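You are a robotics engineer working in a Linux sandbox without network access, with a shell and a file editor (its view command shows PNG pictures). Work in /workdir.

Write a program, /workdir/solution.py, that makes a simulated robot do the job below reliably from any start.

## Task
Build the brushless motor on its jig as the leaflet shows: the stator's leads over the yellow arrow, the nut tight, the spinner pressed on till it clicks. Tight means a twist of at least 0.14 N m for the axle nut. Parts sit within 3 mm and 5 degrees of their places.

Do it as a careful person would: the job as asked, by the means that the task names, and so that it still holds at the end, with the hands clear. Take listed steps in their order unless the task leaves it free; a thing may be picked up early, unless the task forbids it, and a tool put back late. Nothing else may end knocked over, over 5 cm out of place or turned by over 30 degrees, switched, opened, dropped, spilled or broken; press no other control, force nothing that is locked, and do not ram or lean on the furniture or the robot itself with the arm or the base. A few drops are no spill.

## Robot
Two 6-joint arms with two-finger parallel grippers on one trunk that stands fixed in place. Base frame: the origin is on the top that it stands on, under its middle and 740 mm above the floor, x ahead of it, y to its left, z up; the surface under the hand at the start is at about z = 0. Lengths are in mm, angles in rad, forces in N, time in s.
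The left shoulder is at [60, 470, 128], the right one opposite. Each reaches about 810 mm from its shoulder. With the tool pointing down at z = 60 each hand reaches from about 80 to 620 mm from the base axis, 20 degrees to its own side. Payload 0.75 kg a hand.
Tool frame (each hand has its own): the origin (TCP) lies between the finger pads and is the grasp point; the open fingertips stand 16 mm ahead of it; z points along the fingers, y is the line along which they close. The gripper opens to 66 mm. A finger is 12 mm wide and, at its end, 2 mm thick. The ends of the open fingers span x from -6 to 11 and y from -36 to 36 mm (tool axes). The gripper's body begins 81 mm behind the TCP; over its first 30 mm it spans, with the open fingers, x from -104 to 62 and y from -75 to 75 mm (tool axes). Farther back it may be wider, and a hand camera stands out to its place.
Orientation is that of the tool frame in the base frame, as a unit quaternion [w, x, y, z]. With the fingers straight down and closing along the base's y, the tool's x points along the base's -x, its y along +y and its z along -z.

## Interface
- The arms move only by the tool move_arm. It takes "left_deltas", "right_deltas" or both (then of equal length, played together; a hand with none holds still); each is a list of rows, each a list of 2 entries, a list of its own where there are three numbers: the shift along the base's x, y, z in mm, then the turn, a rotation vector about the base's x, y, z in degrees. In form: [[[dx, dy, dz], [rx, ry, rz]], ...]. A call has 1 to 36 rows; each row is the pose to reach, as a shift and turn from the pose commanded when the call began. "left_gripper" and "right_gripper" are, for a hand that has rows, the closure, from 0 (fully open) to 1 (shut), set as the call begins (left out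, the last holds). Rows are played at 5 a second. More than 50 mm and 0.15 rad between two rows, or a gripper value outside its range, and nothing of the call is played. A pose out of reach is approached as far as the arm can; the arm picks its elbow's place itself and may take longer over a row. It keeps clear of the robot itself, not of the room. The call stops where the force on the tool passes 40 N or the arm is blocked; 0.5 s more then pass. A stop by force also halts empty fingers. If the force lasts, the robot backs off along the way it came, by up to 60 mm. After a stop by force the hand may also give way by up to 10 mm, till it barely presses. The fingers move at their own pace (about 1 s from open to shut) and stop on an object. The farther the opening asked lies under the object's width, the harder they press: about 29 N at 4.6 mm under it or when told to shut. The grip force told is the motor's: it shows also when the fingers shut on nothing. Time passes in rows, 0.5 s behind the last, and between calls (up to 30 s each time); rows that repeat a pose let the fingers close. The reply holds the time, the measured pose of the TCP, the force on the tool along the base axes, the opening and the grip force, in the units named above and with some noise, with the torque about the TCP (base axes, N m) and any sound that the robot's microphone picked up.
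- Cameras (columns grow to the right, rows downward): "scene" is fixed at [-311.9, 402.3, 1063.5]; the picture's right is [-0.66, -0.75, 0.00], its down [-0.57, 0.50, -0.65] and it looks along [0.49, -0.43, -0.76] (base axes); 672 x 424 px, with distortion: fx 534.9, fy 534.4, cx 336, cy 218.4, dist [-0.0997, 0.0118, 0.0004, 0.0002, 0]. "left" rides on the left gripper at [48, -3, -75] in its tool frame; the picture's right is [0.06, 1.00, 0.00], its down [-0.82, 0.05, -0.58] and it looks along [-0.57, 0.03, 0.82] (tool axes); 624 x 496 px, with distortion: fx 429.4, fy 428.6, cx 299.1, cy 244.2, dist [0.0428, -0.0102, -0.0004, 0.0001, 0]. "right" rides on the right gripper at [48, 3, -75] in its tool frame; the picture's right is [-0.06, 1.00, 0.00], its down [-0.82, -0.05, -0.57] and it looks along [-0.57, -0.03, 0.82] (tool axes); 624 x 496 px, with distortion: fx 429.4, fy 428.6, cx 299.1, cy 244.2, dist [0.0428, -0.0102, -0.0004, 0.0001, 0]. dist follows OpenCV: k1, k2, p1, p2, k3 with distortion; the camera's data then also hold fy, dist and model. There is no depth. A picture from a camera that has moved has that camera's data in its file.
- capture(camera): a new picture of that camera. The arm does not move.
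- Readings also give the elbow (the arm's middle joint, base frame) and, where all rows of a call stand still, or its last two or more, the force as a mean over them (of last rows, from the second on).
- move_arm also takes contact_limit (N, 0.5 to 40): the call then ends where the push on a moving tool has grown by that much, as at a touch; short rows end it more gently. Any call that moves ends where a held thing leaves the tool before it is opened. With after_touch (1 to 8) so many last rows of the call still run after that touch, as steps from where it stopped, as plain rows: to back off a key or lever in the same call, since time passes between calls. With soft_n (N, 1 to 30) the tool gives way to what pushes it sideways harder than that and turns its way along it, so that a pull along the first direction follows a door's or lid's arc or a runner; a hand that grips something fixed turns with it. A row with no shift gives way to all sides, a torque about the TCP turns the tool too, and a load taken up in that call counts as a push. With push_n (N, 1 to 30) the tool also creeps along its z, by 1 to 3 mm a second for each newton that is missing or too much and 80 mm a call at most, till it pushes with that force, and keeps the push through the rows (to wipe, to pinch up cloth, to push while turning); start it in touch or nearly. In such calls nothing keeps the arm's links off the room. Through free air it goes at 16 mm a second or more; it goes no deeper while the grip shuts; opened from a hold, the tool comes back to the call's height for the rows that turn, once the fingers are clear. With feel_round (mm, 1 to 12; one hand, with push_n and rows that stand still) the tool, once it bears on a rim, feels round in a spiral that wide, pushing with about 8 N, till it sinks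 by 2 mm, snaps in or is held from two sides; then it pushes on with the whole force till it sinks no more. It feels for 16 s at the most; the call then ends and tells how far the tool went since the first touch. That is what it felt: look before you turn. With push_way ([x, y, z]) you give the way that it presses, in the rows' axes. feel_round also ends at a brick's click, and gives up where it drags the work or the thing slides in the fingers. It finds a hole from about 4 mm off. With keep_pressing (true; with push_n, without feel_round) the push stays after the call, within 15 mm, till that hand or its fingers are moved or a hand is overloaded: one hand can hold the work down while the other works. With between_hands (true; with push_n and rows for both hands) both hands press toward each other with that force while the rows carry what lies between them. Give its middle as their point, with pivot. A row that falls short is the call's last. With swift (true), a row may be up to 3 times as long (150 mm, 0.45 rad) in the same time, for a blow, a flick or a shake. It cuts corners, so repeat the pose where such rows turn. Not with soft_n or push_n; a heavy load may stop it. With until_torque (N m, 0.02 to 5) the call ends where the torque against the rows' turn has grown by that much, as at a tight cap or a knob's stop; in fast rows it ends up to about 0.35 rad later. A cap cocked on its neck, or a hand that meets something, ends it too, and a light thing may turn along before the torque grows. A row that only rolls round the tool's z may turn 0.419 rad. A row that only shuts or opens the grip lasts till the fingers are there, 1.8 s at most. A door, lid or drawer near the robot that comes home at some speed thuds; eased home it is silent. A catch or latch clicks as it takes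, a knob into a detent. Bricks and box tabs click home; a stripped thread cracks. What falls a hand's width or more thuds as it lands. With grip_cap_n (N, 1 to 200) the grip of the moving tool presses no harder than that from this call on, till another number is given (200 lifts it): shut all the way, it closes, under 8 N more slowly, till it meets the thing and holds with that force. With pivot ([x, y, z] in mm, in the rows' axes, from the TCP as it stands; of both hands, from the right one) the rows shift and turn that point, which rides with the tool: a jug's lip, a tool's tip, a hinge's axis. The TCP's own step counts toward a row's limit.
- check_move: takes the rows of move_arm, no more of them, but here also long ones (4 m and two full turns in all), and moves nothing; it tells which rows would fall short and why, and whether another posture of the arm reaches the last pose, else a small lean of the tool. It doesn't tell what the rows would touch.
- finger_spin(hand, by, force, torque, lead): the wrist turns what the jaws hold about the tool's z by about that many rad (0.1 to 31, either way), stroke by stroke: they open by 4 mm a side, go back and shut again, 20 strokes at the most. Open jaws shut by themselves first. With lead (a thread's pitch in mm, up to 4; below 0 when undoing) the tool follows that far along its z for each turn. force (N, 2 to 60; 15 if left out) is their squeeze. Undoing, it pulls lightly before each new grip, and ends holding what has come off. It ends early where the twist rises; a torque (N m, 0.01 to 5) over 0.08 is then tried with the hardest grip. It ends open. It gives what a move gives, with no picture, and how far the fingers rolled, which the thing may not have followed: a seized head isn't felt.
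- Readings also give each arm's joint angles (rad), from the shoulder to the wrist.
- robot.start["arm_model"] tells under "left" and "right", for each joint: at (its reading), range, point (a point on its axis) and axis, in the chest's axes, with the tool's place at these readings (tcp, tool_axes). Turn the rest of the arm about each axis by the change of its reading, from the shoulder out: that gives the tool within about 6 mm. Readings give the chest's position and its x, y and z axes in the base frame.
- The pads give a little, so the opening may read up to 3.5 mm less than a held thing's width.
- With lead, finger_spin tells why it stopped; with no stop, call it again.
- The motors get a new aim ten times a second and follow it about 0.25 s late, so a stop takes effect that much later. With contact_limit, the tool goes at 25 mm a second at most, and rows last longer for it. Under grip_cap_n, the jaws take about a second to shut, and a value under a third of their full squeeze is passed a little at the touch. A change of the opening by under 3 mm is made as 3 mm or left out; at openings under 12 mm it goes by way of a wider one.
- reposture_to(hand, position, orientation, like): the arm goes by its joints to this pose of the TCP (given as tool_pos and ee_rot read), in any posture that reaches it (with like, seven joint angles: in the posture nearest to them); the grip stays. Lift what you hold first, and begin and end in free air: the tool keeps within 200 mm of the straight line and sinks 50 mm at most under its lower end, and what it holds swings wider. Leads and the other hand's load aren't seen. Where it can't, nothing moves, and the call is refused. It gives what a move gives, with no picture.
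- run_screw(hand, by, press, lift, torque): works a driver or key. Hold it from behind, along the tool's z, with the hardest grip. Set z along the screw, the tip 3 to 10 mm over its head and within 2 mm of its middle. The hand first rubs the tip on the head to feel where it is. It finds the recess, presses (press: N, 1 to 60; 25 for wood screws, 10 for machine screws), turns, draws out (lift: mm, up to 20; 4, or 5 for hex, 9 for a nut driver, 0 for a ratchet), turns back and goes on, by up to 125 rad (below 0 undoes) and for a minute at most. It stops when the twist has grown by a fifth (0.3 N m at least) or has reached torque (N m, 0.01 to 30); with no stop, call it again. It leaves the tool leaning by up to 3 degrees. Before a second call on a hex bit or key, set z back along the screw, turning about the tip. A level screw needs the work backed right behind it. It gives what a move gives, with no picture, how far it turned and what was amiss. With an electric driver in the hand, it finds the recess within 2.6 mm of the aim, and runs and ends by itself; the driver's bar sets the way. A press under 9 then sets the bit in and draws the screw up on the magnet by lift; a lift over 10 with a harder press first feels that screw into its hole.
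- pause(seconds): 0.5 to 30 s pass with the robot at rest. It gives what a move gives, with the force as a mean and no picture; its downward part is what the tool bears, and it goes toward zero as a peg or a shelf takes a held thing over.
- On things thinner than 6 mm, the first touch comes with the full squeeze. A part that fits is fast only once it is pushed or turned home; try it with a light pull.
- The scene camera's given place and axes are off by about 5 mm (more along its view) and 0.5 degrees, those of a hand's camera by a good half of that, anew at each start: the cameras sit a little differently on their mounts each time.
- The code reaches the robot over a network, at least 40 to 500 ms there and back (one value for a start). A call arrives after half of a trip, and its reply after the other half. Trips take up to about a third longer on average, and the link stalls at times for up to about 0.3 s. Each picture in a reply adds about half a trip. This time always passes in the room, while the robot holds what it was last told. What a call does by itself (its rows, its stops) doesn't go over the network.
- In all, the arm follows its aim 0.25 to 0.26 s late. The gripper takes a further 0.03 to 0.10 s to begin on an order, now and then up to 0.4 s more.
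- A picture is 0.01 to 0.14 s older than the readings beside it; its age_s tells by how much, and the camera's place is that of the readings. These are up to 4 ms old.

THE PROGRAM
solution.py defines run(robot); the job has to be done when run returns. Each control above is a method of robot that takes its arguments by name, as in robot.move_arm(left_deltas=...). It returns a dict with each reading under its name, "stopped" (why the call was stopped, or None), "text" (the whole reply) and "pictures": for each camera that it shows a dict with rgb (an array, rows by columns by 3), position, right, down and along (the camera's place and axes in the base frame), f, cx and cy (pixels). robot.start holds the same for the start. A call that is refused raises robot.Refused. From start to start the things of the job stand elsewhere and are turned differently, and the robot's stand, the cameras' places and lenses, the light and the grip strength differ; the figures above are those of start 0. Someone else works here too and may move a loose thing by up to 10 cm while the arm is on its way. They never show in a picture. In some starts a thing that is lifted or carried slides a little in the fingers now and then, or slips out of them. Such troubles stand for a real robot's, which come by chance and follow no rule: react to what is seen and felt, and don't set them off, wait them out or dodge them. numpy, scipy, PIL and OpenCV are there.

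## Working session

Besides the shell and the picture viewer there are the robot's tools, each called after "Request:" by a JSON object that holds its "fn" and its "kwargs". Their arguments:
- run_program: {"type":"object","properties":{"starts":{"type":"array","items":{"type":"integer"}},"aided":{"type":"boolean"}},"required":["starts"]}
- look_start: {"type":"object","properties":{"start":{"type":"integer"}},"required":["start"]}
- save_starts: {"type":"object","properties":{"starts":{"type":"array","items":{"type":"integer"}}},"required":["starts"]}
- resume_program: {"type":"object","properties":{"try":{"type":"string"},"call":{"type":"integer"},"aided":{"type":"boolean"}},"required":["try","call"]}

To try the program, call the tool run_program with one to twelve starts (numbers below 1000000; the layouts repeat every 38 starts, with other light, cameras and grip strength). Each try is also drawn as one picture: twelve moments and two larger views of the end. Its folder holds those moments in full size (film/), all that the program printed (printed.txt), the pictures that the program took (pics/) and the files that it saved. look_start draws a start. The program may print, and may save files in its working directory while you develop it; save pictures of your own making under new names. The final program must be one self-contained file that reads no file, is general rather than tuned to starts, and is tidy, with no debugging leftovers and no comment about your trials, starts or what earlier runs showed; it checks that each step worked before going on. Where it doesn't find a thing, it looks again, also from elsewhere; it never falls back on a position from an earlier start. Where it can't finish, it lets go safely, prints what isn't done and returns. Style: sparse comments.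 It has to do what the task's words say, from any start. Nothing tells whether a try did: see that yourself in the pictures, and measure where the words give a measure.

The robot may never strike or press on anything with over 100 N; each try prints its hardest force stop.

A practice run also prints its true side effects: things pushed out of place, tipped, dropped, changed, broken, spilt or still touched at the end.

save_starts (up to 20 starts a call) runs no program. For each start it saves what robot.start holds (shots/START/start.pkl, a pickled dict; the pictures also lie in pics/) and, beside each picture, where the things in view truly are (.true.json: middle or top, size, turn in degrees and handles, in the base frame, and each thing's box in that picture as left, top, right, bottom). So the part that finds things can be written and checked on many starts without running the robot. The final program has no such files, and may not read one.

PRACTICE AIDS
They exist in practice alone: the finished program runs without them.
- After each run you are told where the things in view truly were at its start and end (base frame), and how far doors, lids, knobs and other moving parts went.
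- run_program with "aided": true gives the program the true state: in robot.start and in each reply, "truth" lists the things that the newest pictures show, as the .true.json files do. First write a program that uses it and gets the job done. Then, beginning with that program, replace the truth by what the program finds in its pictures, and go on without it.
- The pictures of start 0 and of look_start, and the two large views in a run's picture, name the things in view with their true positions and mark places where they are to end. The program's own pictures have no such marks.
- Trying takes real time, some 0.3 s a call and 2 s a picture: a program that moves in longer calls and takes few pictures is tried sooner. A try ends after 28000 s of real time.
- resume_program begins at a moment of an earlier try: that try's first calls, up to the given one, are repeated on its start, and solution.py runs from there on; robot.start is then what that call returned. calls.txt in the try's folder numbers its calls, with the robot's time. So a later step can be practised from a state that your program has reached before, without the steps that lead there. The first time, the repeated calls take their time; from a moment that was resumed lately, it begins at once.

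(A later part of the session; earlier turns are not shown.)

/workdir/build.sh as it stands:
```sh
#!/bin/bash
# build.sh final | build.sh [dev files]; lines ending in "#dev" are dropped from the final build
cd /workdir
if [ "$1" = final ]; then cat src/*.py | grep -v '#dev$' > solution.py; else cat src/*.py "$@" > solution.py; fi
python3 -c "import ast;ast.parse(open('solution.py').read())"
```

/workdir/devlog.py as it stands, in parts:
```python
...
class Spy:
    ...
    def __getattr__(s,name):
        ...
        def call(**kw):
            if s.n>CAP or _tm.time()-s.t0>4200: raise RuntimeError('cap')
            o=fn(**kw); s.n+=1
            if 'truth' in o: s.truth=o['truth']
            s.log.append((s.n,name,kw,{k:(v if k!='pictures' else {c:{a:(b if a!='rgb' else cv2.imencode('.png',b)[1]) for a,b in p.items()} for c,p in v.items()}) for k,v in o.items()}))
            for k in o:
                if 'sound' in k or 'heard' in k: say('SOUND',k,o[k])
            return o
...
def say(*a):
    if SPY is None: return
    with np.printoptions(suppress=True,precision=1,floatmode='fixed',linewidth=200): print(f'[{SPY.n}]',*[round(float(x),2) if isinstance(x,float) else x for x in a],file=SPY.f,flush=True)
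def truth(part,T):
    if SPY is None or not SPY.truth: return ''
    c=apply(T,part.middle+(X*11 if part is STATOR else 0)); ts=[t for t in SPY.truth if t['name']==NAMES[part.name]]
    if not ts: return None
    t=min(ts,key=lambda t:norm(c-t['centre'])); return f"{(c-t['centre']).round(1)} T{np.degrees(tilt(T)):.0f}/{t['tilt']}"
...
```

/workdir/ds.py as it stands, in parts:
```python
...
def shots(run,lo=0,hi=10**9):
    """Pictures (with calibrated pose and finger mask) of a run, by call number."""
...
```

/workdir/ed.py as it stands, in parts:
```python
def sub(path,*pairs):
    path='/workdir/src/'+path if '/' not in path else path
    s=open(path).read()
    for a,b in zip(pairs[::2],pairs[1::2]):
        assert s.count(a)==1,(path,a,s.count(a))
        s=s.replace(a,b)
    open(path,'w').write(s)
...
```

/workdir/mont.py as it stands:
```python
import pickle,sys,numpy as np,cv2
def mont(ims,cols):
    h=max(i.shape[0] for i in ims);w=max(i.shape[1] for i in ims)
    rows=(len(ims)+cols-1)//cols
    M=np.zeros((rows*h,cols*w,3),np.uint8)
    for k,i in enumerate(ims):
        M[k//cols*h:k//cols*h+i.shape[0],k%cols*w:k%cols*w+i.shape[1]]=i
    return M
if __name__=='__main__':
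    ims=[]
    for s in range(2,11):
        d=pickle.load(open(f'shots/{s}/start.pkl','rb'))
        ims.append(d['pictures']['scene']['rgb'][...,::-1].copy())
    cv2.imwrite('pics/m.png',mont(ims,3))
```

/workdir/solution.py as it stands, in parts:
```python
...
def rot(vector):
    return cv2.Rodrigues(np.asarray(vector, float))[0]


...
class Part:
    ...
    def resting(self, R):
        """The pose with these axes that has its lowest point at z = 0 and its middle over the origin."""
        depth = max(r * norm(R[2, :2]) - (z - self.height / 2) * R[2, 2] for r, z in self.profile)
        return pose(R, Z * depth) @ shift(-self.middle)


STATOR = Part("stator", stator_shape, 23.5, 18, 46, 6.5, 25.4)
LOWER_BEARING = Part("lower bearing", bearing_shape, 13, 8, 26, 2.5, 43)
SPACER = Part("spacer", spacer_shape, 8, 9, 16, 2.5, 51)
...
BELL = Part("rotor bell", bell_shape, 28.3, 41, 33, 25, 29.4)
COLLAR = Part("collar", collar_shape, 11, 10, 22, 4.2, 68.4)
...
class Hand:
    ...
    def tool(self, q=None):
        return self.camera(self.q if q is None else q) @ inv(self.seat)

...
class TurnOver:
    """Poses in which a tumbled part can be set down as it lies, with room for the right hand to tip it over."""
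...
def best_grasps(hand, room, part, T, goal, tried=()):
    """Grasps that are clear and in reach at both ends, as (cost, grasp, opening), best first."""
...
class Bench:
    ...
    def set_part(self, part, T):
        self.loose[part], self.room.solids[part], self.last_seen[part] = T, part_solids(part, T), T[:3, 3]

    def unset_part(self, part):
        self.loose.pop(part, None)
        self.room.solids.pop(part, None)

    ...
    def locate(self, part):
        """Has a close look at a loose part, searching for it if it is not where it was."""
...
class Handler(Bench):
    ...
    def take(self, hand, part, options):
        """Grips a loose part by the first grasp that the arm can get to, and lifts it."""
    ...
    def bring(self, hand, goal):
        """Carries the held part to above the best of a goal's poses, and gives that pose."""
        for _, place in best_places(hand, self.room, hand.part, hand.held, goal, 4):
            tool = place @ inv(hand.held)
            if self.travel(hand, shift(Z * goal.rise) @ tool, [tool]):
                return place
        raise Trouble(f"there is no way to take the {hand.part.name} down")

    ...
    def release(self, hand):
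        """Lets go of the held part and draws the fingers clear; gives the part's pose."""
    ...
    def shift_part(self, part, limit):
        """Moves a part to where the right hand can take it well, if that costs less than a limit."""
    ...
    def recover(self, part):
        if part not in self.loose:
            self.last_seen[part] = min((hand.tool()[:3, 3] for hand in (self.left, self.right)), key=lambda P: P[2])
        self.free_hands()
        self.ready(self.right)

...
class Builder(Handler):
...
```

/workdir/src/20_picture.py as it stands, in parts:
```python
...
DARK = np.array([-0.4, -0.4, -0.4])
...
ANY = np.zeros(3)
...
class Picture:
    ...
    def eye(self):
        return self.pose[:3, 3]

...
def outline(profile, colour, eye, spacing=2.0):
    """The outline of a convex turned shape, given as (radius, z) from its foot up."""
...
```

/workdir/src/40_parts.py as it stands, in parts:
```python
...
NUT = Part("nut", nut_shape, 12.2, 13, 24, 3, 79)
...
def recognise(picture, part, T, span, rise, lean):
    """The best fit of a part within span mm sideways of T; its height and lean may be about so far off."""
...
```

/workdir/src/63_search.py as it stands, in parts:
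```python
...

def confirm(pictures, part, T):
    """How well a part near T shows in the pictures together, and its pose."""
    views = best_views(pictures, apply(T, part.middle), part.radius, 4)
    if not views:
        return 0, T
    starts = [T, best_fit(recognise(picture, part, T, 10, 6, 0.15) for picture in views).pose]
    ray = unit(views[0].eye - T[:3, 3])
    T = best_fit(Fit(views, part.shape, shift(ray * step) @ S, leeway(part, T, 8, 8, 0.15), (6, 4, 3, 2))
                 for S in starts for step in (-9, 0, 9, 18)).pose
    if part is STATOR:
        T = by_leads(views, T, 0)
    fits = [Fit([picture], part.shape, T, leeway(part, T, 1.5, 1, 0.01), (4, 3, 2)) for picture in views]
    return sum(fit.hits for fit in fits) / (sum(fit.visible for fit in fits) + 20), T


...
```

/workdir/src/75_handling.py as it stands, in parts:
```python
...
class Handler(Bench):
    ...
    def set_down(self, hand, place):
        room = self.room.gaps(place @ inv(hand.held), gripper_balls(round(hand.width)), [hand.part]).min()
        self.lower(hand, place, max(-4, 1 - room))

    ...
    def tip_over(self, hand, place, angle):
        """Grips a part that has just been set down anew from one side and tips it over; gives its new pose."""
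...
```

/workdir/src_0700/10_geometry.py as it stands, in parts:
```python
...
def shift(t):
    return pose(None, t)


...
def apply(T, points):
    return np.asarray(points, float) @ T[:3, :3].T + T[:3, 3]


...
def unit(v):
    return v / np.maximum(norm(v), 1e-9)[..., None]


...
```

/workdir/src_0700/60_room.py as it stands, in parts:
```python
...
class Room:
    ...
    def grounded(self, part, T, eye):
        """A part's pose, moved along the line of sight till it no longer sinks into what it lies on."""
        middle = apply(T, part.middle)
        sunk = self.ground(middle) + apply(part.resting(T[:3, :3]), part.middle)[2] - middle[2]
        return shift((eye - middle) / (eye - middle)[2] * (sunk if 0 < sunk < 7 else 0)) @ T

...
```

```bash
cd /workdir && ./build.sh devlog.py d7.py && cat ds.py && nproc && ls runs | tail -20 && time python h4.py 024_start49 023_start49 nut col low sta
```

```text
import glob,pickle
exec(''.join(open(f).read() for f in sorted(glob.glob('/workdir/src/*.py'))))
from mont import mont
np.set_printoptions(suppress=True,precision=2,linewidth=200)
class FR:
    def __init__(s,st): s.start=st
def load(run):
    d=pickle.load(open(f'/workdir/runs/{run}/log.pkl','rb')); H={}
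    for side in('left','right'):
        h=Hand(FR(d['start']),side); h.flaws,h.seat=d['flaws'][side][:2]; H[side]=h
    out=[]
    for tag,side,i,q,w in d['pics']:
        p=Picture(d['log'][i][3]['pictures'][side]); p.q=q; p.pose=H[side].camera(q); p.tag=tag; p.side=side; p.width=w; p.hand=H[side]; p.n=i+1; p.run=run
        p.truth=[l[3]['truth'] for l in d['log'][:i+2] if 'truth' in l[3]][-1]; p.truth0=d['start']['truth']; out.append(p)
    return out,H,d
def bgr(p,gain=1): return np.clip(p.rgb[...,::-1]*gain,0,255).astype(np.uint8)
def crop(p,c,r,sc,pts=(),gain=1,label=None):
    M=np.array([[sc,0,sc*(r-c[0])],[0,sc,sc*(r-c[1])]],float)
    im=cv2.warpAffine(bgr(p,gain),M,(int(2*r*sc),)*2,flags=cv2.INTER_CUBIC)
    for k,P in enumerate(pts):
        for u in np.reshape(P,(-1,2)):
            u=(u-c+r)*sc; cv2.circle(im,(int(round(u[0])),int(round(u[1]))),1,[(0,255,0),(255,0,255),(255,255,0),(0,0,255)][k%4],-1)
    if label: cv2.putText(im,label,(3,14),0,.5,(0,255,255),1)
    return im
def show(ims,cols): cv2.imwrite('/workdir/pics/m.png',mont(ims,cols))
def shots(run,lo=0,hi=10**9):
    """Pictures (with calibrated pose and finger mask) of a run, by call number."""
    d=pickle.load(open(f'/workdir/runs/{run}/log.pkl','rb')); L={l[0]:l for l in d['log']}; out=[]
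    if lo=='survey': lo,hi=d['survey']
    for n,side,P,w,seat,q in d['shots']:
        if lo<=n<=hi:
            data=dict(L[n][3]['pictures'][side]); data['rgb']=cv2.imdecode(data['rgb'],1); p=Picture(data); p.pose=P; p.n=n; p.side=side; p.seat=seat; p.width=w; p.run=run
            corners=np.array([[8.7,0,16],[-1.4,0,16],[8.7,1.5,16],[-12.5,0,-50],[20,20,-35],[20,70,-35],[-12.5,70,-50]])+Y*w/2
            for s in(-1,1): p.hide(p.lens(apply(inv(seat),corners*[1,s,1])))
            p.truth=([l[3]['truth'] for l in d['log'] if l[0]<=n and 'truth' in l[3]] or [None])[-1]; out.append(p)
    return out,d
def scene_of(d,k=0):
    data=dict([l[3]['pictures']['scene'] for l in d['log'] if 'scene' in l[3].get('pictures',{})][k]); data['rgb']=cv2.imdecode(data['rgb'],1); return Picture(data)
DEG=np.array([1,1,1,57.3,57.3,57.3])
def say(*a): pass
def mark(*a): pass
def truth(*a): return ''
2
019_start85
020_start52
021_start68
022_start41
022_start43
022_start58
022_start70
022_start72
022_start73
022_start77
022_start85
023_start44
023_start45
023_start46
023_start48
023_start49
023_start51
023_start53
023_start76
024_start49
stator truth T 90 2 score 0.64 [ 14.4   1.3 -13.7] T90 15s
      139 113 0.72 [ 15.9   4.3 -22.5] T90
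      142 121 0.78 [ 11.2   3.8 -20.7] T89
      145 105 0.67 [ 0.   1.4 -0. ] T89
      148 57 0.68 [ 14.9   1.6 -14.5] T90
      151 64 0.76 [ 13.9   0.2 -15.3] T91
      154 69 0.78 [-0.1  1.8 -0.2] T89
stator truth T 180 2 score 0.88 [-1.2  0.8  0.2] T179 3s
      185 87 0.99 [-0.8  1.3 -0.4] T179
      188 91 0.99 [-2.6  1.5 -2. ] T178
      191 87 0.99 [-0.   0.9 -0.5] T180
      194 87 0.99 [-1.2  1.2 -1. ] T178
      197 87 0.99 [-1.   0.7 -0.9] T179
      200 67 0.76 [-0.3  1.6 -0.4] T179
nut truth T 90 1 score 0.61 [ 1.3  0.1 -9.3] T90 4s
      323 46 0.94 [ 1.3  0.1 -9.1] T90
      326 39 0.83 [ 1.5 -0.4 -6.3] T91
      329 39 0.8 [-2.9  6.4 -9.7] T95
      333 38 0.81 [-1.3 -5.9 -5.5] T90
      337 37 0.79 [-4.5  1.6 -5.4] T90
      340 38 0.81 [ 4.4 -0.  -4.8] T89
nut truth T 180 1 score 0.63 [-0.8  0.4 -3.2] T0 4s
      366 37 0.95 [-1.   0.4 -3.1] T179
      369 33 0.8 [-1.2 -0.5 -1.9] T179
      372 32 0.82 [-1.8 -1.8  1.6] T166
      376 37 0.82 [-1.6 -2.5 -3.3] T179
      380 32 0.78 [-2.4 -0.3 -1.5] T180
      383 33 0.73 [ 1.5 -0.2 -3.3] T179
collar truth T 90 1 score 0.57 [-2.7  1.3 -1.1] T83 5s
      426 46 0.84 [-3.3  2.2 -2.8] T84
      429 43 0.81 [ 0.2  1.8 -2.5] T89
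      432 40 0.75 [-2.   1.7 -2.7] T89
      436 49 1.0 [-0.3 -0.7 -1.2] T91
      440 41 0.93 [-2.6  0.2 -2.3] T83
      443 46 0.96 [-0.5  1.4 -0.5] T88
collar truth T 180 1 score 0.71 [ -8.7  11.  -19.8] T11 1s
      471 37 0.8 [-3.7  2.8 -2.3] T180
      474 39 0.87 [-0.2  1.2 -1.2] T180
      477 41 0.89 [-1.3  1.2 -1.4] T180
      481 48 1.0 [-0.2 -0.2 -1.1] T180
      485 40 0.89 [-1.8  0.5 -1.4] T180
      488 47 0.92 [-0.3  2.  -0.8] T180
lower bearing truth T 90 2 score 0.64 [-61.3 -10.2  -9.9] T3 6s
      602 40 0.87 [-0.4 -0.6 -0.5] T89
      605 69 0.65 [-2.3  3.5 -4.3] T89
      608 96 0.91 [ 0.7  1.9 -2.2] T89
      611 94 0.89 [-1.2  2.  -2.9] T90
      615 60 1.0 [-0.   0.5 -0.6] T90
      619 88 0.83 [-1.   1.1 -0.9] T90
      622 94 0.89 [ 0.6  3.3 -2. ] T90
real	0m42.541s
user	0m41.656s
sys	0m0.717s
```

View /workdir/pics/m.png

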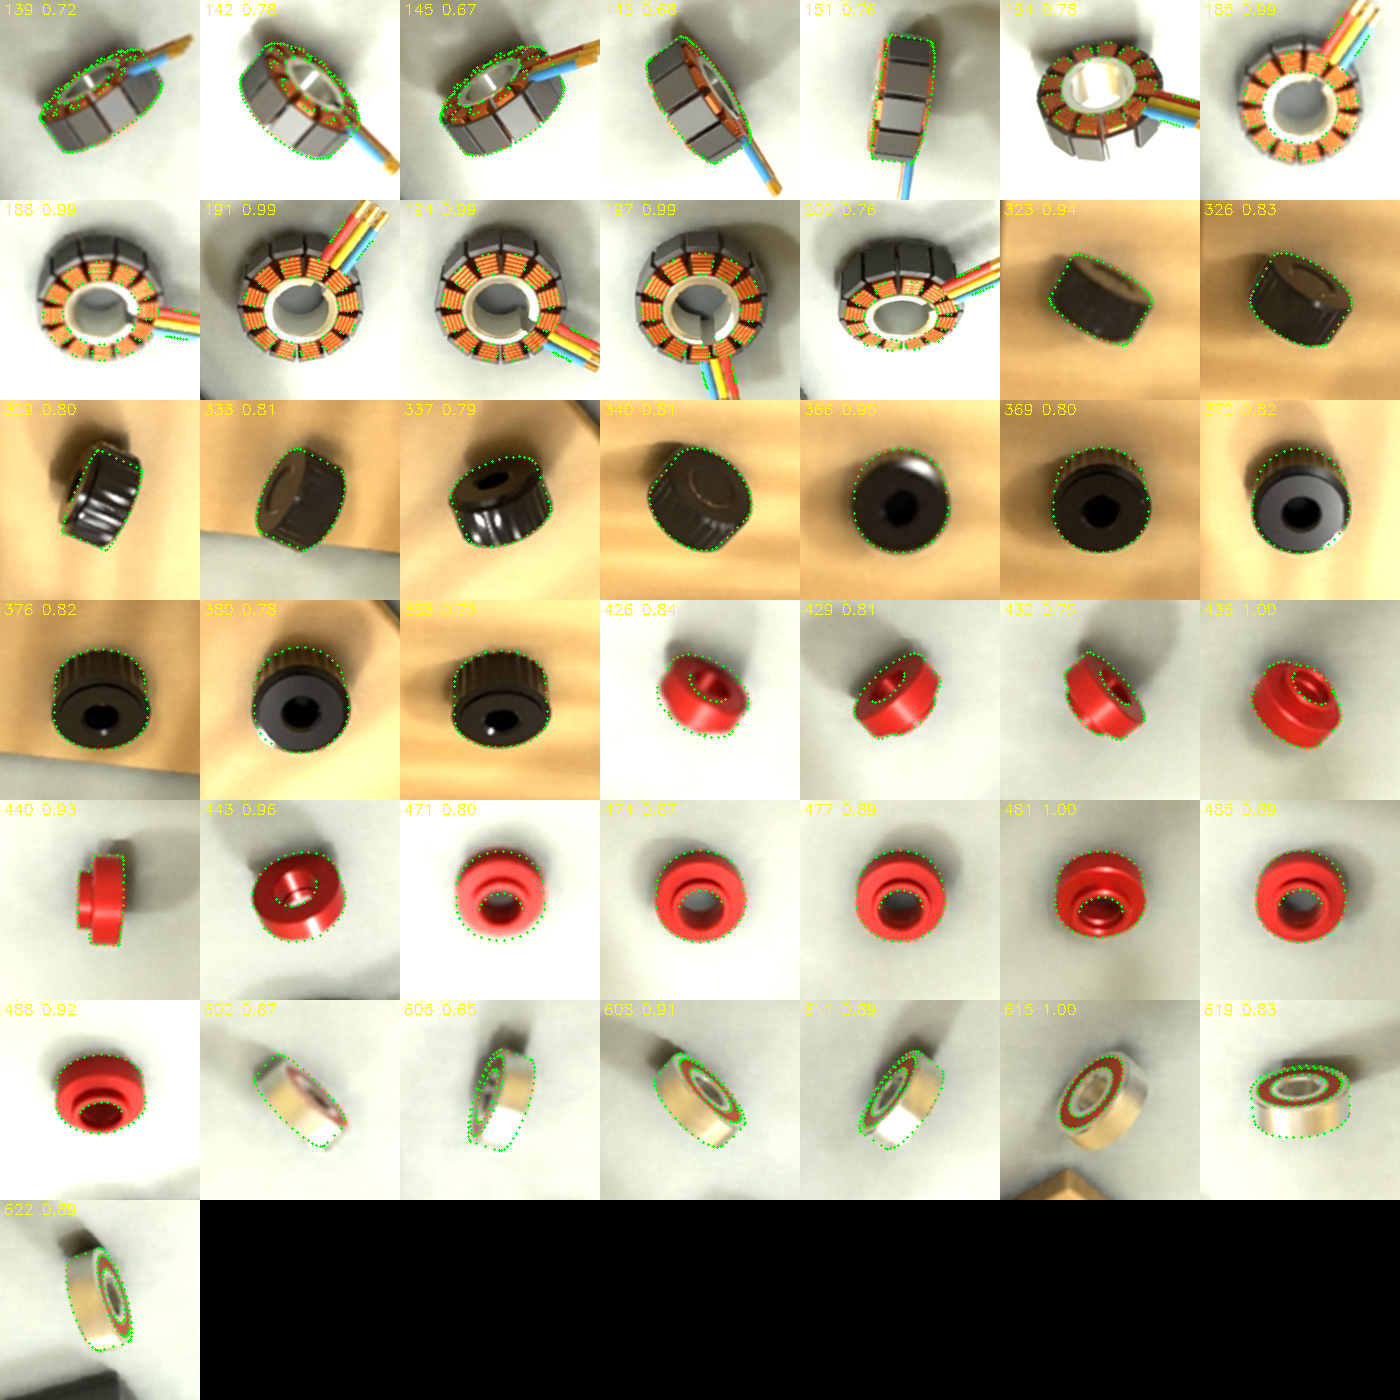

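```bash
cd /workdir && cat > h5.py <<'E'
from ds import *
P,d=shots('024_start49'); j=[t for t in d['start']['truth'] if t['name']=='motor jig'][0]
for tag,name,a,b,T0 in d['shot']:
    if name!='nut': continue
    pics=[p for p in P if a<p.n<=b]
    t=[t for p in pics for t in p.truth if t['name']=='axle nut'][0]
    c=apply(d['jig0'],np.array(t['centre'])-[*j['centre'][:2],0])
    for prof in ([(12.03,0),(12.03,12.5)],[(11,0),(12.1,1.2),(12.1,11.3),(11,12.5)],[(10.8,0.3),(12.0,1.5),(12.0,11.0),(10.8,12.3)],[(11.2,0.3),(12.0,1.5),(12.0,11.5),(11.2,12.3)]):
        def shape(eye):
            e=outline(prof,DARK,eye); e[abs(e[:,0,2]-12.5*(eye[2]>6))<.5,3]=ANY; return e
        NUT.shape=shape; out=[]
        for p in pics:
            f=recognise(p,NUT,shift(c-apply(T0,NUT.middle))@T0,5,6,.1); e=apply(f.pose,NUT.middle)-c
            out.append(f"{f.quality:.2f} {e@unit(c-p.eye):5.1f}")
        print(t['tilt'],prof[:2],' | '.join(out))
E
python h5.py
```

```text
90 [(12.03, 0), (12.03, 12.5)] 0.92   1.8 | 0.83   2.9 | 0.67   0.6 | 0.83   3.2 | 0.81   0.6 | 0.87   0.6
90 [(11, 0), (12.1, 1.2)] 1.00   0.2 | 0.91  -2.4 | 0.77  -0.2 | 1.00  -2.6 | 1.00  -2.8 | 0.90  -4.1
90 [(10.8, 0.3), (12.0, 1.5)] 1.00  -0.7 | 0.88  -4.4 | 0.88  -1.9 | 1.00  -5.0 | 1.00  -4.9 | 0.90  -5.5
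90 [(11.2, 0.3), (12.0, 1.5)] 1.00  -0.2 | 0.93  -3.1 | 0.79   0.2 | 1.00  -3.3 | 1.00  -4.0 | 0.93  -5.3
180 [(12.03, 0), (12.03, 12.5)] 0.95  -0.3 | 0.80   0.2 | 0.59  -6.4 | 0.82   3.5 | 0.76   0.6 | 0.80   2.8
180 [(11, 0), (12.1, 1.2)] 0.93  -2.2 | 0.88  -4.4 | 0.60 -13.6 | 0.95  -3.1 | 0.83  -3.6 | 0.98  -4.1
180 [(10.8, 0.3), (12.0, 1.5)] 0.95  -3.9 | 0.85  -6.6 | 0.78  -6.6 | 0.93  -5.5 | 0.80  -5.9 | 0.97  -6.1
180 [(11.2, 0.3), (12.0, 1.5)] 0.95  -3.4 | 0.85  -5.8 | 0.80  -6.0 | 0.95  -3.7 | 0.83  -5.2 | 0.98  -4.4
```

```bash
cd /workdir && cat > h6.py <<'E'
from ds import *
import re,glob,os
profs=[[(12.03,0),(12.03,12.5)],[(11.2,0),(12.25,1.1),(12.25,11.4),(11.2,12.5)],[(11.5,0),(12.2,.8),(12.2,11.8),(11.3,12.7)],[(11.6,-.2),(12.2,.8),(12.2,11.6),(11.2,12.8)]]
res={}; rng=np.random.default_rng(0)
for run in sorted(os.path.basename(r) for r in glob.glob('runs/02[23]_*')):
    L=[(int(m[1]),m[2]) for l in open(f'runs/{run}/dev.txt') if (m:=re.match(r'\[(\d+)\] (locate|take|hold) nut',l))]
    if not L: continue
    P,d=shots(run,L[0][0]-1,L[-1][0]); P={p.n:p for p in P}; j=[t for t in d['start']['truth'] if t['name']=='motor jig'][0]
    for n,kind in L:
        if n not in P: continue
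        p=P[n]; t=[t for t in p.truth if t['name']=='axle nut']
        if not t or t[0]['tilt']>8: continue
        c=apply(d['jig0'],np.array(t[0]['centre'])-[*j['centre'][:2],0])
        F=[f for f in d['fits'] if f[0]==n and f[1]=='nut_shape']
        if not F: continue
        T0=F[0][5].copy(); T0[:3,3]+=c-apply(T0,NUT.middle)+rng.normal(size=3)*[1,1,.7]
        for k,prof in enumerate(profs):
            def shape(eye):
                e=outline(prof,DARK,eye); e[abs(e[:,0,2]-12.5*(eye[2]>6))<1.5,3]=ANY; return e
            NUT.shape=shape
            f=recognise(p,NUT,T0,6,2.5,.08); e=apply(f.pose,NUT.middle)-c; u=unit(c-p.eye); up=unit(Z-u*u[2])
            res.setdefault((kind,k),[]).append([f.quality,f.hits,e@u,e@up,e@np.cross(u,up),e@unit(u*[1,1,0]),e[2]])
for key in sorted(res):
    r=np.array(res[key]); print(key,len(r),'mean',r.mean(0),'sd',r.std(0),'minq',r[:,0].min().round(2))
E
python h6.py
```

```text
('hold', 0) 47 mean [ 0.81 21.55 -0.28 -0.21  0.39 -0.32  0.13] sd [0.1  2.98 0.85 0.69 0.71 0.82 0.72] minq 0.56
('hold', 1) 47 mean [ 0.87 22.62 -1.83  0.01  0.39 -0.86  1.6 ] sd [0.12 3.24 1.21 0.7  0.69 1.03 0.98] minq 0.56
('hold', 2) 47 mean [ 0.86 22.66 -1.18 -0.09  0.39 -0.64  0.98] sd [0.13 3.45 0.92 0.69 0.7  0.89 0.76] minq 0.54
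('hold', 3) 47 mean [ 0.86 22.66 -1.64 -0.04  0.39 -0.81  1.41] sd [0.13 3.45 0.72 0.67 0.7  0.79 0.63] minq 0.56
('locate', 0) 25 mean [ 0.92 38.28  0.18 -0.01  0.53  0.06 -0.16] sd [0.04 3.28 0.71 1.29 1.16 1.23 0.81] minq 0.78
('locate', 1) 25 mean [ 0.9  38.08 -1.39  0.03  0.57 -0.63  1.23] sd [0.08 3.37 0.57 1.21 1.12 1.16 0.68] minq 0.73
('locate', 2) 25 mean [ 0.94 39.52 -0.72 -0.01  0.55 -0.34  0.63] sd [0.06 3.09 0.54 1.22 1.14 1.16 0.67] minq 0.78
('locate', 3) 25 mean [ 0.95 39.64 -1.02  0.05  0.55 -0.43  0.93] sd [0.05 3.28 0.56 1.23 1.14 1.17 0.69] minq 0.76
('take', 0) 42 mean [ 0.73 29.21  0.21 -0.64  0.44 -0.54 -0.53] sd [0.17 6.98 2.01 1.72 1.23 2.09 1.58] minq 0.1
('take', 1) 42 mean [ 0.77 31.   -0.82 -0.52  0.41 -0.92  0.41] sd [0.17 7.28 2.26 1.86 1.34 2.23 1.88] minq 0.1
('take', 2) 42 mean [ 0.77 31.05 -0.35 -0.59  0.44 -0.78 -0.03] sd [0.18 7.86 1.94 1.83 1.3  2.13 1.56] minq 0.08
('take', 3) 42 mean [ 0.77 31.14 -0.67 -0.54  0.43 -0.86  0.28] sd [0.18 7.94 1.98 1.83 1.31 2.15 1.6 ] minq 0.08
```

```bash
cd /workdir && python - <<'E'
from ed import *
sub('60_room.py','(sunk if 0 < sunk < 7 else 0)','(sunk if 0 < sunk < 25 else 0)')
sub('63_search.py','def confirm(pictures, part, T):','def confirm(pictures, room, part, T):',
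 '''    return sum(fit.hits for fit in fits) / (sum(fit.visible for fit in fits) + 20), T
''','''    score = sum(fit.hits for fit in fits) / (sum(fit.visible for fit in fits) + 20)
    return score, room.grounded(part, T, views[0].eye)
''','confirm(pictures, part, T)\n            if','confirm(pictures, room, part, T)\n            if')
E
cat > d8.py <<'E'
import os as _os
CAP=2600
PLANS=[{STATOR:2,NUT:1},{BELL:1,COLLAR:2},{BELL:2,SPACER:1},{STATOR:1,NUT:2},{STATOR:2,BELL:2},{BELL:1,LOWER_BEARING:1},{COLLAR:1,BELL:2},{}]
PLAN_NO=None
def my_plan():
    global PLAN_NO
    if PLAN_NO is None:
        for k in range(99):
            try: _os.close(_os.open(f'/workdir/tmp/plan_{k}',_os.O_CREAT|_os.O_EXCL)); PLAN_NO=k; break
            except FileExistsError: pass
        say('PLAN',PLAN_NO,{p.name:v for p,v in PLANS[PLAN_NO%len(PLANS)].items()})
    return PLANS[PLAN_NO%len(PLANS)]
def tumble(b,part,state):
    h=b.right; b.tried=[]
    for attempt in range(3):
        T=b.locate(part); goal=TurnOver(h,b.room,part,T); opt=best_grasps(h,b.room,part,T,goal)
        say('turn',part.name,len(goal.spots),[round(float(c),1) for c,_,_ in opt])
        if opt: break
        b.shift_part(part,100)
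    b.take(h,part,opt); place=b.bring(h,goal); b.set_down(h,place)
    way=1 if np.cross(place[:3,0],Z)@h.tool()[:3,1]<0 else -1
    place=b.tip_over(h,place,way*np.pi/2)
    if state==2:
        if part is BELL:
            spot=shift((place-part.resting(place[:3,:3]))[:3,3]); place=spot@part.resting(rot(unit(np.cross(Z,place[:3,2]))*.51)@place[:3,:3])
            place=b.tip_over(h,place,way*(np.pi-2.08))
        else: place=b.tip_over(h,place,way*np.pi/2)
    b.set_part(part,b.release(h)); say('TUMBLED',part.name,state,truth(part,place))
    b.unset_part(part); b.dropped.add(part)
_mount=Builder.mount
def _mount2(b,part):
    if part in my_plan():
        try: tumble(b,part,my_plan()[part])
        except Trouble as e: say('TUMBLE TROUBLE',e); b.dropped.add(part); b.recover(part)
    _mount(b,part)
Builder.mount=_mount2
E
sed -i 's/s.t0>4200/s.t0>9000/' devlog.py; mkdir -p tmp; rm -f tmp/plan_*; ./build.sh devlog.py d8.py; grep -n "def confirm" -A3 solution.py | head; cat c12.py | head -30
```

```text
1230:def confirm(pictures, room, part, T):
1231-    """How well a part near T shows in the pictures together, and its pose."""
1232-    views = best_views(pictures, apply(T, part.middle), part.radius, 4)
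1233-    if not views:
from c7 import *
import ds
R=sys.argv[2:] or RUNS
for run in R[int(sys.argv[1])::2]:
    P,b,true=prep(run); out=[]; t0=time.time()
    for part in (STATOR, BELL, LOWER_BEARING, UPPER_BEARING, COLLAR, SPACER, NUT, SPINNER):
        L=[]; ds.say=lambda *a:L.append(a)
        v,T=find_part(P,b.room,part,TILES,[]); b.set_part(part,T); [(p.slope_maps.clear(),b.room.cover(p,[part])) for p in P]
        tt=true(part); e=min([norm(apply(T-S,part.middle)) for S in tt] or [-1]); 
        other=[s for s,c in L[-1][2] if min([norm(c-apply(S,part.middle)) for S in tt] or [99])>18]
        out.append(f"{part.name[:3]} {v:.2f}/{max(other or [0]):.2f}"+(f" E{e:.0f}" if e>6 else '')+(f" y{np.degrees(wrap(azimuth(T[:3,0])-azimuth(tt[0][:3,0]))):.0f}" if part is STATOR and tt else ''))
    print(run,'; '.join(out),f'{time.time()-t0:.0f}s',flush=True)
```

Request:
{"fn": "run_program", "kwargs": {"starts": [54,55,56,57,59,61,62,63], "aided": true}}

```text
start 54: the program crashed; ended at 8 s after 10 calls; force stops 0; side effects: none; picture: runs/025_start54/film.png
truly, at the start (base frame, mm): wound stator middle [105.0, 39.0, 9.0], turned 32.0 degrees; ball bearing middle [154.0, 115.0, 23.0], turned -78.0 degrees; ball bearing middle [175.0, 13.0, 23.0], turned -78.0 degrees; brass spacer middle [268.0, 32.0, 24.0], turned -78.0 degrees; rotor bell middle [151.0, -268.0, 21.0], turned 84.0 degrees; axle collar middle [245.0, -295.0, 22.0], turned -90.0 degrees; axle nut middle [453.0, -389.0, 7.0], turned -172.0 degrees; spinner cap middle [378.0, -93.0, 19.0], turned -101.0 degrees; rotor parts board middle [300.0, -340.0, 17.0], turned -90.0 degrees; motor jig middle [280.0, -150.0, 43.0], turned -90.0 degrees; motor leaflet middle [560.0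, -92.0, 133.0], turned -90.0 degrees
truly, at the end (base frame, mm): wound stator middle [105.0, 39.0, 9.0], turned 32.0 degrees; ball bearing middle [154.0, 115.0, 23.0], turned -78.0 degrees; ball bearing middle [175.0, 13.0, 23.0], turned -78.0 degrees; brass spacer middle [268.0, 32.0, 24.0], turned -78.0 degrees; rotor bell middle [151.0, -268.0, 21.0], turned 84.0 degrees; axle collar middle [245.0, -295.0, 22.0], turned -90.0 degrees; axle nut middle [453.0, -389.0, 7.0], turned -172.0 degrees; spinner cap middle [378.0, -93.0, 19.0], turned -101.0 degrees; motor jig middle [280.0, -150.0, 43.0], turned -90.0 degrees; rotor parts board middle [300.0, -340.0, 17.0], turned -90.0 degrees; stator parts board middle [219.0, 73.0, 17.0], turned -78.0 degrees; motor leaflet middle [560.0, -92.0, 133.0], turned -90.0 degrees
Traceback (most recent call last):
  File "solution.py", line 2100, in run
    builder.look_round()
    ~~~~~~~~~~~~~~~~~~^^
  File "solution.py", line 1655, in look_round
    self.ready(self.right)
    ~~~~~~~~~~^^^^^^^^^^^^
  File "solution.py", line 1574, in ready
    self.calibrate(hand)
    ~~~~~~~~~~~~~~^^^^^^
  File "solution.py", line 1599, in calibrate
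    picture = self.view(hand, apply(self.jig, Z * 35), wishes)
  File "solution.py", line 1584, in view
    return hand.look()
           ~~~~~~~~~^^
  File "solution.py", line 2142, in _look2
    p=_look(h); p.n=SPY.n; p.side=h.side; SPY.shots.append((SPY.n,h.side,p.pose.copy(),h.width,h.seat.copy(),p.q.copy())); return p
                    ^^^^^
AttributeError: 'NoneType' object has no attribute 'n'

start 55: the program crashed; ended at 8 s after 10 calls; force stops 0; side effects: none; picture: runs/025_start55/film.png
truly, at the start (base frame, mm): wound stator middle [292.0, 188.0, 9.0], turned -129.0 degrees; ball bearing middle [147.0, 96.0, 23.0], turned -83.0 degrees; ball bearing middle [160.0, -8.0, 23.0], turned -83.0 degrees; brass spacer middle [254.0, 4.0, 24.0], turned -83.0 degrees; rotor bell middle [106.0, -211.0, 21.0], turned -14.0 degrees; axle collar middle [210.0, -288.0, 22.0], turned -92.0 degrees; axle nut middle [135.0, -321.0, 7.0], turned -164.0 degrees; spinner cap middle [330.0, -111.0, 19.0], turned -116.0 degrees; rotor parts board middle [264.0, -335.0, 17.0], turned -92.0 degrees; motor leaflet middle [514.0, -190.0, 133.0], turned -89.0 degrees; motor jig middle [230.0, -150.0, 43.0], turned -90.0 degrees
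truly, at the end (base frame, mm): wound stator middle [292.0, 188.0, 9.0], turned -129.0 degrees; ball bearing middle [147.0, 96.0, 23.0], turned -83.0 degrees; ball bearing middle [160.0, -8.0, 23.0], turned -83.0 degrees; brass spacer middle [254.0, 4.0, 24.0], turned -83.0 degrees; rotor bell middle [106.0, -211.0, 21.0], turned -14.0 degrees; axle collar middle [210.0, -288.0, 22.0], turned -92.0 degrees; axle nut middle [135.0, -321.0, 7.0], turned -164.0 degrees; spinner cap middle [330.0, -111.0, 19.0], turned -116.0 degrees; motor jig middle [230.0, -150.0, 43.0], turned -90.0 degrees; rotor parts board middle [264.0, -335.0, 17.0], turned -92.0 degrees; motor leaflet middle [514.0, -190.0, 133.0], turned -89.0 degrees; stator parts board middle [208.0, 48.0, 17.0], turned -83.0 degrees
Traceback (most recent call last):
  File "solution.py", line 2100, in run
    builder.look_round()
    ~~~~~~~~~~~~~~~~~~^^
  File "solution.py", line 1655, in look_round
    self.ready(self.right)
    ~~~~~~~~~~^^^^^^^^^^^^
  File "solution.py", line 1574, in ready
    self.calibrate(hand)
    ~~~~~~~~~~~~~~^^^^^^
  File "solution.py", line 1599, in calibrate
    picture = self.view(hand, apply(self.jig, Z * 35), wishes)
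  File "solution.py", line 1584, in view
    return hand.look()
           ~~~~~~~~~^^
  File "solution.py", line 2142, in _look2
    p=_look(h); p.n=SPY.n; p.side=h.side; SPY.shots.append((SPY.n,h.side,p.pose.copy(),h.width,h.seat.copy(),p.q.copy())); return p
                    ^^^^^
AttributeError: 'NoneType' object has no attribute 'n'

start 56: the program crashed; ended at 8 s after 10 calls; force stops 0; side effects: none; picture: runs/025_start56/film.png
truly, at the start (base frame, mm): wound stator middle [223.0, 74.0, 9.0], turned 154.0 degrees; ball bearing middle [202.0, -19.0, 23.0], turned -87.0 degrees; ball bearing middle [208.0, -124.0, 23.0], turned -87.0 degrees; brass spacer middle [302.0, -118.0, 24.0], turned -87.0 degrees; rotor bell middle [161.0, -239.0, 21.0], turned 23.0 degrees; axle collar middle [277.0, -374.0, 22.0], turned -91.0 degrees; axle nut middle [346.0, -382.0, 19.0], turned -17.0 degrees; spinner cap middle [237.0, -573.0, 19.0], turned -51.0 degrees; rotor parts board middle [331.0, -420.0, 17.0], turned -91.0 degrees; motor leaflet middle [546.0, -290.0, 133.0], turned -90.0 degrees; motor jig middle [280.0, -250.0, 43.0], turned -90.0 degrees
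truly, at the end (base frame, mm): wound stator middle [223.0, 74.0, 9.0], turned 154.0 degrees; ball bearing middle [202.0, -19.0, 23.0], turned -87.0 degrees; ball bearing middle [208.0, -124.0, 23.0], turned -87.0 degrees; brass spacer middle [302.0, -118.0, 24.0], turned -87.0 degrees; rotor bell middle [161.0, -239.0, 21.0], turned 23.0 degrees; axle collar middle [277.0, -374.0, 22.0], turned -91.0 degrees; axle nut middle [346.0, -382.0, 19.0], turned -17.0 degrees; spinner cap middle [237.0, -573.0, 19.0], turned -51.0 degrees; motor jig middle [280.0, -250.0, 43.0], turned -90.0 degrees; rotor parts board middle [331.0, -420.0, 17.0], turned -91.0 degrees; motor leaflet middle [546.0, -290.0, 133.0], turned -90.0 degrees; stator parts board middle [260.0, -71.0, 17.0], turned -87.0 degrees
Traceback (most recent call last):
  File "solution.py", line 2100, in run
    builder.look_round()
    ~~~~~~~~~~~~~~~~~~^^
  File "solution.py", line 1655, in look_round
    self.ready(self.right)
    ~~~~~~~~~~^^^^^^^^^^^^
  File "solution.py", line 1574, in ready
    self.calibrate(hand)
    ~~~~~~~~~~~~~~^^^^^^
  File "solution.py", line 1599, in calibrate
    picture = self.view(hand, apply(self.jig, Z * 35), wishes)
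  File "solution.py", line 1584, in view
    return hand.look()
           ~~~~~~~~~^^
  File "solution.py", line 2142, in _look2
    p=_look(h); p.n=SPY.n; p.side=h.side; SPY.shots.append((SPY.n,h.side,p.pose.copy(),h.width,h.seat.copy(),p.q.copy())); return p
                    ^^^^^
AttributeError: 'NoneType' object has no attribute 'n'

start 57: the program crashed; ended at 13 s after 10 calls; force stops 0; side effects: none; picture: runs/025_start57/film.png
truly, at the start (base frame, mm): wound stator middle [270.0, 92.0, 9.0], turned 88.0 degrees; ball bearing middle [319.0, 34.0, 23.0], turned -84.0 degrees; ball bearing middle [329.0, -71.0, 23.0], turned -84.0 degrees; brass spacer middle [424.0, -62.0, 24.0], turned -84.0 degrees; rotor bell middle [224.0, -417.0, 27.0], turned -101.0 degrees; axle collar middle [293.0, -363.0, 22.0], turned -93.0 degrees; axle nut middle [343.0, -405.0, 19.0], turned 131.0 degrees; spinner cap middle [204.0, -213.0, 19.0], turned 58.0 degrees; stator parts board middle [379.0, -16.0, 17.0], turned -84.0 degrees; motor jig middle [330.0, -200.0, 43.0], turned -90.0 degrees; rotor parts board middle [346.0, -411.0, 17.0], turned -93.0 degrees; motor leaflet middle [597.0, -195.0, 133.0], turned -90.0 degrees
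truly, at the end (base frame, mm): wound stator middle [270.0, 92.0, 9.0], turned 88.0 degrees; ball bearing middle [319.0, 34.0, 23.0], turned -84.0 degrees; ball bearing middle [329.0, -71.0, 23.0], turned -84.0 degrees; brass spacer middle [424.0, -62.0, 24.0], turned -84.0 degrees; rotor bell middle [224.0, -417.0, 27.0], turned -101.0 degrees; axle collar middle [293.0, -363.0, 22.0], turned -93.0 degrees; axle nut middle [343.0, -405.0, 19.0], turned 131.0 degrees; spinner cap middle [204.0, -213.0, 19.0], turned 58.0 degrees; motor jig middle [330.0, -200.0, 43.0], turned -90.0 degrees; rotor parts board middle [346.0, -411.0, 17.0], turned -93.0 degrees; stator parts board middle [379.0, -16.0, 17.0], turned -84.0 degrees; motor leaflet middle [597.0, -195.0, 133.0], turned -90.0 degrees
Traceback (most recent call last):
  File "solution.py", line 2100, in run
    builder.look_round()
    ~~~~~~~~~~~~~~~~~~^^
  File "solution.py", line 1655, in look_round
    self.ready(self.right)
    ~~~~~~~~~~^^^^^^^^^^^^
  File "solution.py", line 1574, in ready
    self.calibrate(hand)
    ~~~~~~~~~~~~~~^^^^^^
  File "solution.py", line 1599, in calibrate
    picture = self.view(hand, apply(self.jig, Z * 35), wishes)
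  File "solution.py", line 1584, in view
    return hand.look()
           ~~~~~~~~~^^
  File "solution.py", line 2142, in _look2
    p=_look(h); p.n=SPY.n; p.side=h.side; SPY.shots.append((SPY.n,h.side,p.pose.copy(),h.width,h.seat.copy(),p.q.copy())); return p
                    ^^^^^
AttributeError: 'NoneType' object has no attribute 'n'

start 59: the program crashed; ended at 13 s after 10 calls; force stops 0; side effects: none; picture: runs/025_start59/film.png
truly, at the start (base frame, mm): wound stator middle [188.0, 78.0, 9.0], turned -100.0 degrees; ball bearing middle [311.0, 130.0, 23.0], turned -88.0 degrees; ball bearing middle [314.0, 25.0, 23.0], turned -88.0 degrees; brass spacer middle [409.0, 28.0, 24.0], turned -88.0 degrees; rotor bell middle [207.0, -363.0, 21.0], turned -85.0 degrees; axle collar middle [294.0, -279.0, 22.0], turned -90.0 degrees; axle nut middle [393.0, -455.0, 7.0], turned -74.0 degrees; spinner cap middle [331.0, -400.0, 30.0], turned 85.0 degrees; stator parts board middle [368.0, 77.0, 17.0], turned -88.0 degrees; motor jig middle [330.0, -150.0, 43.0], turned -90.0 degrees; motor leaflet middle [592.0, -131.0, 133.0], turned -88.0 degrees; rotor parts board middle [349.0, -324.0, 17.0], turned -90.0 degrees
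truly, at the end (base frame, mm): wound stator middle [188.0, 78.0, 9.0], turned -100.0 degrees; ball bearing middle [311.0, 130.0, 23.0], turned -88.0 degrees; ball bearing middle [314.0, 25.0, 23.0], turned -88.0 degrees; brass spacer middle [409.0, 28.0, 24.0], turned -88.0 degrees; rotor bell middle [207.0, -363.0, 21.0], turned -85.0 degrees; axle collar middle [294.0, -279.0, 22.0], turned -90.0 degrees; axle nut middle [393.0, -455.0, 7.0], turned -74.0 degrees; motor jig middle [330.0, -150.0, 43.0], turned -90.0 degrees; rotor parts board middle [349.0, -324.0, 17.0], turned -90.0 degrees; motor leaflet middle [592.0, -131.0, 133.0], turned -88.0 degrees; stator parts board middle [368.0, 77.0, 17.0], turned -88.0 degrees
Traceback (most recent call last):
  File "solution.py", line 2100, in run
    builder.look_round()
    ~~~~~~~~~~~~~~~~~~^^
  File "solution.py", line 1655, in look_round
    self.ready(self.right)
    ~~~~~~~~~~^^^^^^^^^^^^
  File "solution.py", line 1574, in ready
    self.calibrate(hand)
    ~~~~~~~~~~~~~~^^^^^^
  File "solution.py", line 1599, in calibrate
    picture = self.view(hand, apply(self.jig, Z * 35), wishes)
  File "solution.py", line 1584, in view
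    return hand.look()
           ~~~~~~~~~^^
  File "solution.py", line 2142, in _look2
    p=_look(h); p.n=SPY.n; p.side=h.side; SPY.shots.append((SPY.n,h.side,p.pose.copy(),h.width,h.seat.copy(),p.q.copy())); return p
                    ^^^^^
AttributeError: 'NoneType' object has no attribute 'n'

start 61: the program crashed; ended at 9 s after 10 calls; force stops 0; side effects: none; picture: runs/025_start61/film.png
truly, at the start (base frame, mm): wound stator middle [423.0, 142.0, 9.0], turned 98.0 degrees; ball bearing middle [311.0, 42.0, 23.0], turned -73.0 degrees; ball bearing middle [341.0, -59.0, 23.0], turned -73.0 degrees; brass spacer middle [432.0, -32.0, 24.0], turned -73.0 degrees; rotor bell middle [442.0, -505.0, 33.0], turned -106.0 degrees; axle collar middle [348.0, -367.0, 22.0], turned -94.0 degrees; axle nut middle [242.0, -364.0, 7.0], turned -23.0 degrees; spinner cap middle [198.0, -226.0, 19.0], turned 53.0 degrees; rotor parts board middle [400.0, -415.0, 17.0], turned -94.0 degrees; motor jig middle [330.0, -200.0, 43.0], turned -90.0 degrees; motor leaflet middle [619.0, -200.0, 133.0], turned -90.0 degrees
truly, at the end (base frame, mm): wound stator middle [423.0, 142.0, 9.0], turned 98.0 degrees; ball bearing middle [311.0, 42.0, 23.0], turned -73.0 degrees; ball bearing middle [341.0, -59.0, 23.0], turned -73.0 degrees; brass spacer middle [432.0, -32.0, 24.0], turned -73.0 degrees; rotor bell middle [442.0, -505.0, 33.0], turned -106.0 degrees; axle collar middle [348.0, -367.0, 22.0], turned -94.0 degrees; axle nut middle [242.0, -364.0, 7.0], turned -23.0 degrees; spinner cap middle [198.0, -226.0, 19.0], turned 53.0 degrees; motor jig middle [330.0, -200.0, 43.0], turned -90.0 degrees; rotor parts board middle [400.0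, -415.0, 17.0], turned -94.0 degrees; stator parts board middle [380.0, 5.0, 17.0], turned -73.0 degrees; motor leaflet middle [619.0, -200.0, 133.0], turned -90.0 degrees
Traceback (most recent call last):
  File "solution.py", line 2100, in run
    builder.look_round()
    ~~~~~~~~~~~~~~~~~~^^
  File "solution.py", line 1655, in look_round
    self.ready(self.right)
    ~~~~~~~~~~^^^^^^^^^^^^
  File "solution.py", line 1574, in ready
    self.calibrate(hand)
    ~~~~~~~~~~~~~~^^^^^^
  File "solution.py", line 1599, in calibrate
    picture = self.view(hand, apply(self.jig, Z * 35), wishes)
  File "solution.py", line 1584, in view
    return hand.look()
           ~~~~~~~~~^^
  File "solution.py", line 2142, in _look2
    p=_look(h); p.n=SPY.n; p.side=h.side; SPY.shots.append((SPY.n,h.side,p.pose.copy(),h.width,h.seat.copy(),p.q.copy())); return p
                    ^^^^^
AttributeError: 'NoneType' object has no attribute 'n'

start 62: the program crashed; ended at 12 s after 10 calls; force stops 0; side effects: none; picture: runs/025_start62/film.png
truly, at the start (base frame, mm): wound stator middle [416.0, 78.0, 9.0], turned 23.0 degrees; ball bearing middle [237.0, 81.0, 23.0], turned -89.0 degrees; ball bearing middle [238.0, -24.0, 23.0], turned -89.0 degrees; brass spacer middle [333.0, -23.0, 24.0], turned -89.0 degrees; rotor bell middle [150.0, -49.0, 21.0], turned 11.0 degrees; axle collar middle [223.0, -278.0, 22.0], turned -98.0 degrees; axle nut middle [181.0, -350.0, 19.0], turned 95.0 degrees; spinner cap middle [340.0, -336.0, 31.0], turned 81.0 degrees; stator parts board middle [293.0, 27.0, 17.0], turned -89.0 degrees; rotor parts board middle [272.0, -330.0, 17.0], turned -98.0 degrees; motor jig middle [280.0, -150.0, 43.0], turned -90.0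 degrees; motor leaflet middle [569.0, -150.0, 133.0], turned -90.0 degrees
truly, at the end (base frame, mm): wound stator middle [416.0, 78.0, 9.0], turned 23.0 degrees; ball bearing middle [237.0, 81.0, 23.0], turned -89.0 degrees; ball bearing middle [238.0, -24.0, 23.0], turned -89.0 degrees; brass spacer middle [333.0, -23.0, 24.0], turned -89.0 degrees; rotor bell middle [150.0, -49.0, 21.0], turned 11.0 degrees; axle collar middle [223.0, -278.0, 22.0], turned -98.0 degrees; axle nut middle [181.0, -350.0, 19.0], turned 95.0 degrees; spinner cap middle [340.0, -336.0, 31.0], turned 81.0 degrees; motor jig middle [280.0, -150.0, 43.0], turned -90.0 degrees; rotor parts board middle [272.0, -330.0, 17.0], turned -98.0 degrees; stator parts board middle [293.0, 27.0, 17.0], turned -89.0 degrees; motor leaflet middle [569.0, -150.0, 133.0], turned -90.0 degrees
Traceback (most recent call last):
  File "solution.py", line 2100, in run
    builder.look_round()
    ~~~~~~~~~~~~~~~~~~^^
  File "solution.py", line 1655, in look_round
    self.ready(self.right)
    ~~~~~~~~~~^^^^^^^^^^^^
  File "solution.py", line 1574, in ready
    self.calibrate(hand)
    ~~~~~~~~~~~~~~^^^^^^
  File "solution.py", line 1599, in calibrate
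    picture = self.view(hand, apply(self.jig, Z * 35), wishes)
  File "solution.py", line 1584, in view
    return hand.look()
           ~~~~~~~~~^^
  File "solution.py", line 2142, in _look2
    p=_look(h); p.n=SPY.n; p.side=h.side; SPY.shots.append((SPY.n,h.side,p.pose.copy(),h.width,h.seat.copy(),p.q.copy())); return p
                    ^^^^^
AttributeError: 'NoneType' object has no attribute 'n'

start 63: the program crashed; ended at 9 s after 10 calls; force stops 0; side effects: none; picture: runs/025_start63/film.png
truly, at the start (base frame, mm): wound stator middle [149.0, 65.0, 15.0], turned -44.0 degrees; ball bearing middle [269.0, 138.0, 23.0], turned -122.0 degrees; ball bearing middle [213.0, 50.0, 23.0], turned -122.0 degrees; brass spacer middle [293.0, -1.0, 24.0], turned -122.0 degrees; rotor bell middle [443.0, -175.0, 21.0], turned -67.0 degrees; axle collar middle [324.0, -335.0, 22.0], turned -82.0 degrees; axle nut middle [444.0, -433.0, 19.0], turned -102.0 degrees; spinner cap middle [219.0, -211.0, 19.0], turned 160.0 degrees; rotor parts board middle [385.0, -372.0, 17.0], turned -82.0 degrees; motor jig middle [330.0, -150.0, 43.0], turned -90.0 degrees; motor leaflet middle [610.0, -172.0, 133.0], turned -89.0 degrees
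truly, at the end (base frame, mm): wound stator middle [149.0, 65.0, 15.0], turned -44.0 degrees; ball bearing middle [269.0, 138.0, 23.0], turned -122.0 degrees; ball bearing middle [213.0, 50.0, 23.0], turned -122.0 degrees; brass spacer middle [293.0, -1.0, 24.0], turned -122.0 degrees; rotor bell middle [443.0, -175.0, 21.0], turned -67.0 degrees; axle collar middle [324.0, -335.0, 22.0], turned -82.0 degrees; axle nut middle [444.0, -433.0, 19.0], turned -102.0 degrees; spinner cap middle [219.0, -211.0, 19.0], turned 160.0 degrees; motor jig middle [330.0, -150.0, 43.0], turned -90.0 degrees; rotor parts board middle [385.0, -372.0, 17.0], turned -82.0 degrees; stator parts board middle [286.0, 62.0, 17.0], turned -122.0 degrees; motor leaflet middle [610.0, -172.0, 133.0], turned -89.0 degrees
Traceback (most recent call last):
  File "solution.py", line 2100, in run
    builder.look_round()
    ~~~~~~~~~~~~~~~~~~^^
  File "solution.py", line 1655, in look_round
    self.ready(self.right)
    ~~~~~~~~~~^^^^^^^^^^^^
  File "solution.py", line 1574, in ready
    self.calibrate(hand)
    ~~~~~~~~~~~~~~^^^^^^
  File "solution.py", line 1599, in calibrate
    picture = self.view(hand, apply(self.jig, Z * 35), wishes)
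  File "solution.py", line 1584, in view
    return hand.look()
           ~~~~~~~~~^^
  File "solution.py", line 2142, in _look2
    p=_look(h); p.n=SPY.n; p.side=h.side; SPY.shots.append((SPY.n,h.side,p.pose.copy(),h.width,h.seat.copy(),p.q.copy())); return p
                    ^^^^^
AttributeError: 'NoneType' object has no attribute 'n'
```

```bash
cd /workdir && rm -f tmp/plan_*; ./build.sh devlog.py d7.py d8.py
```

```text
(no output)
```

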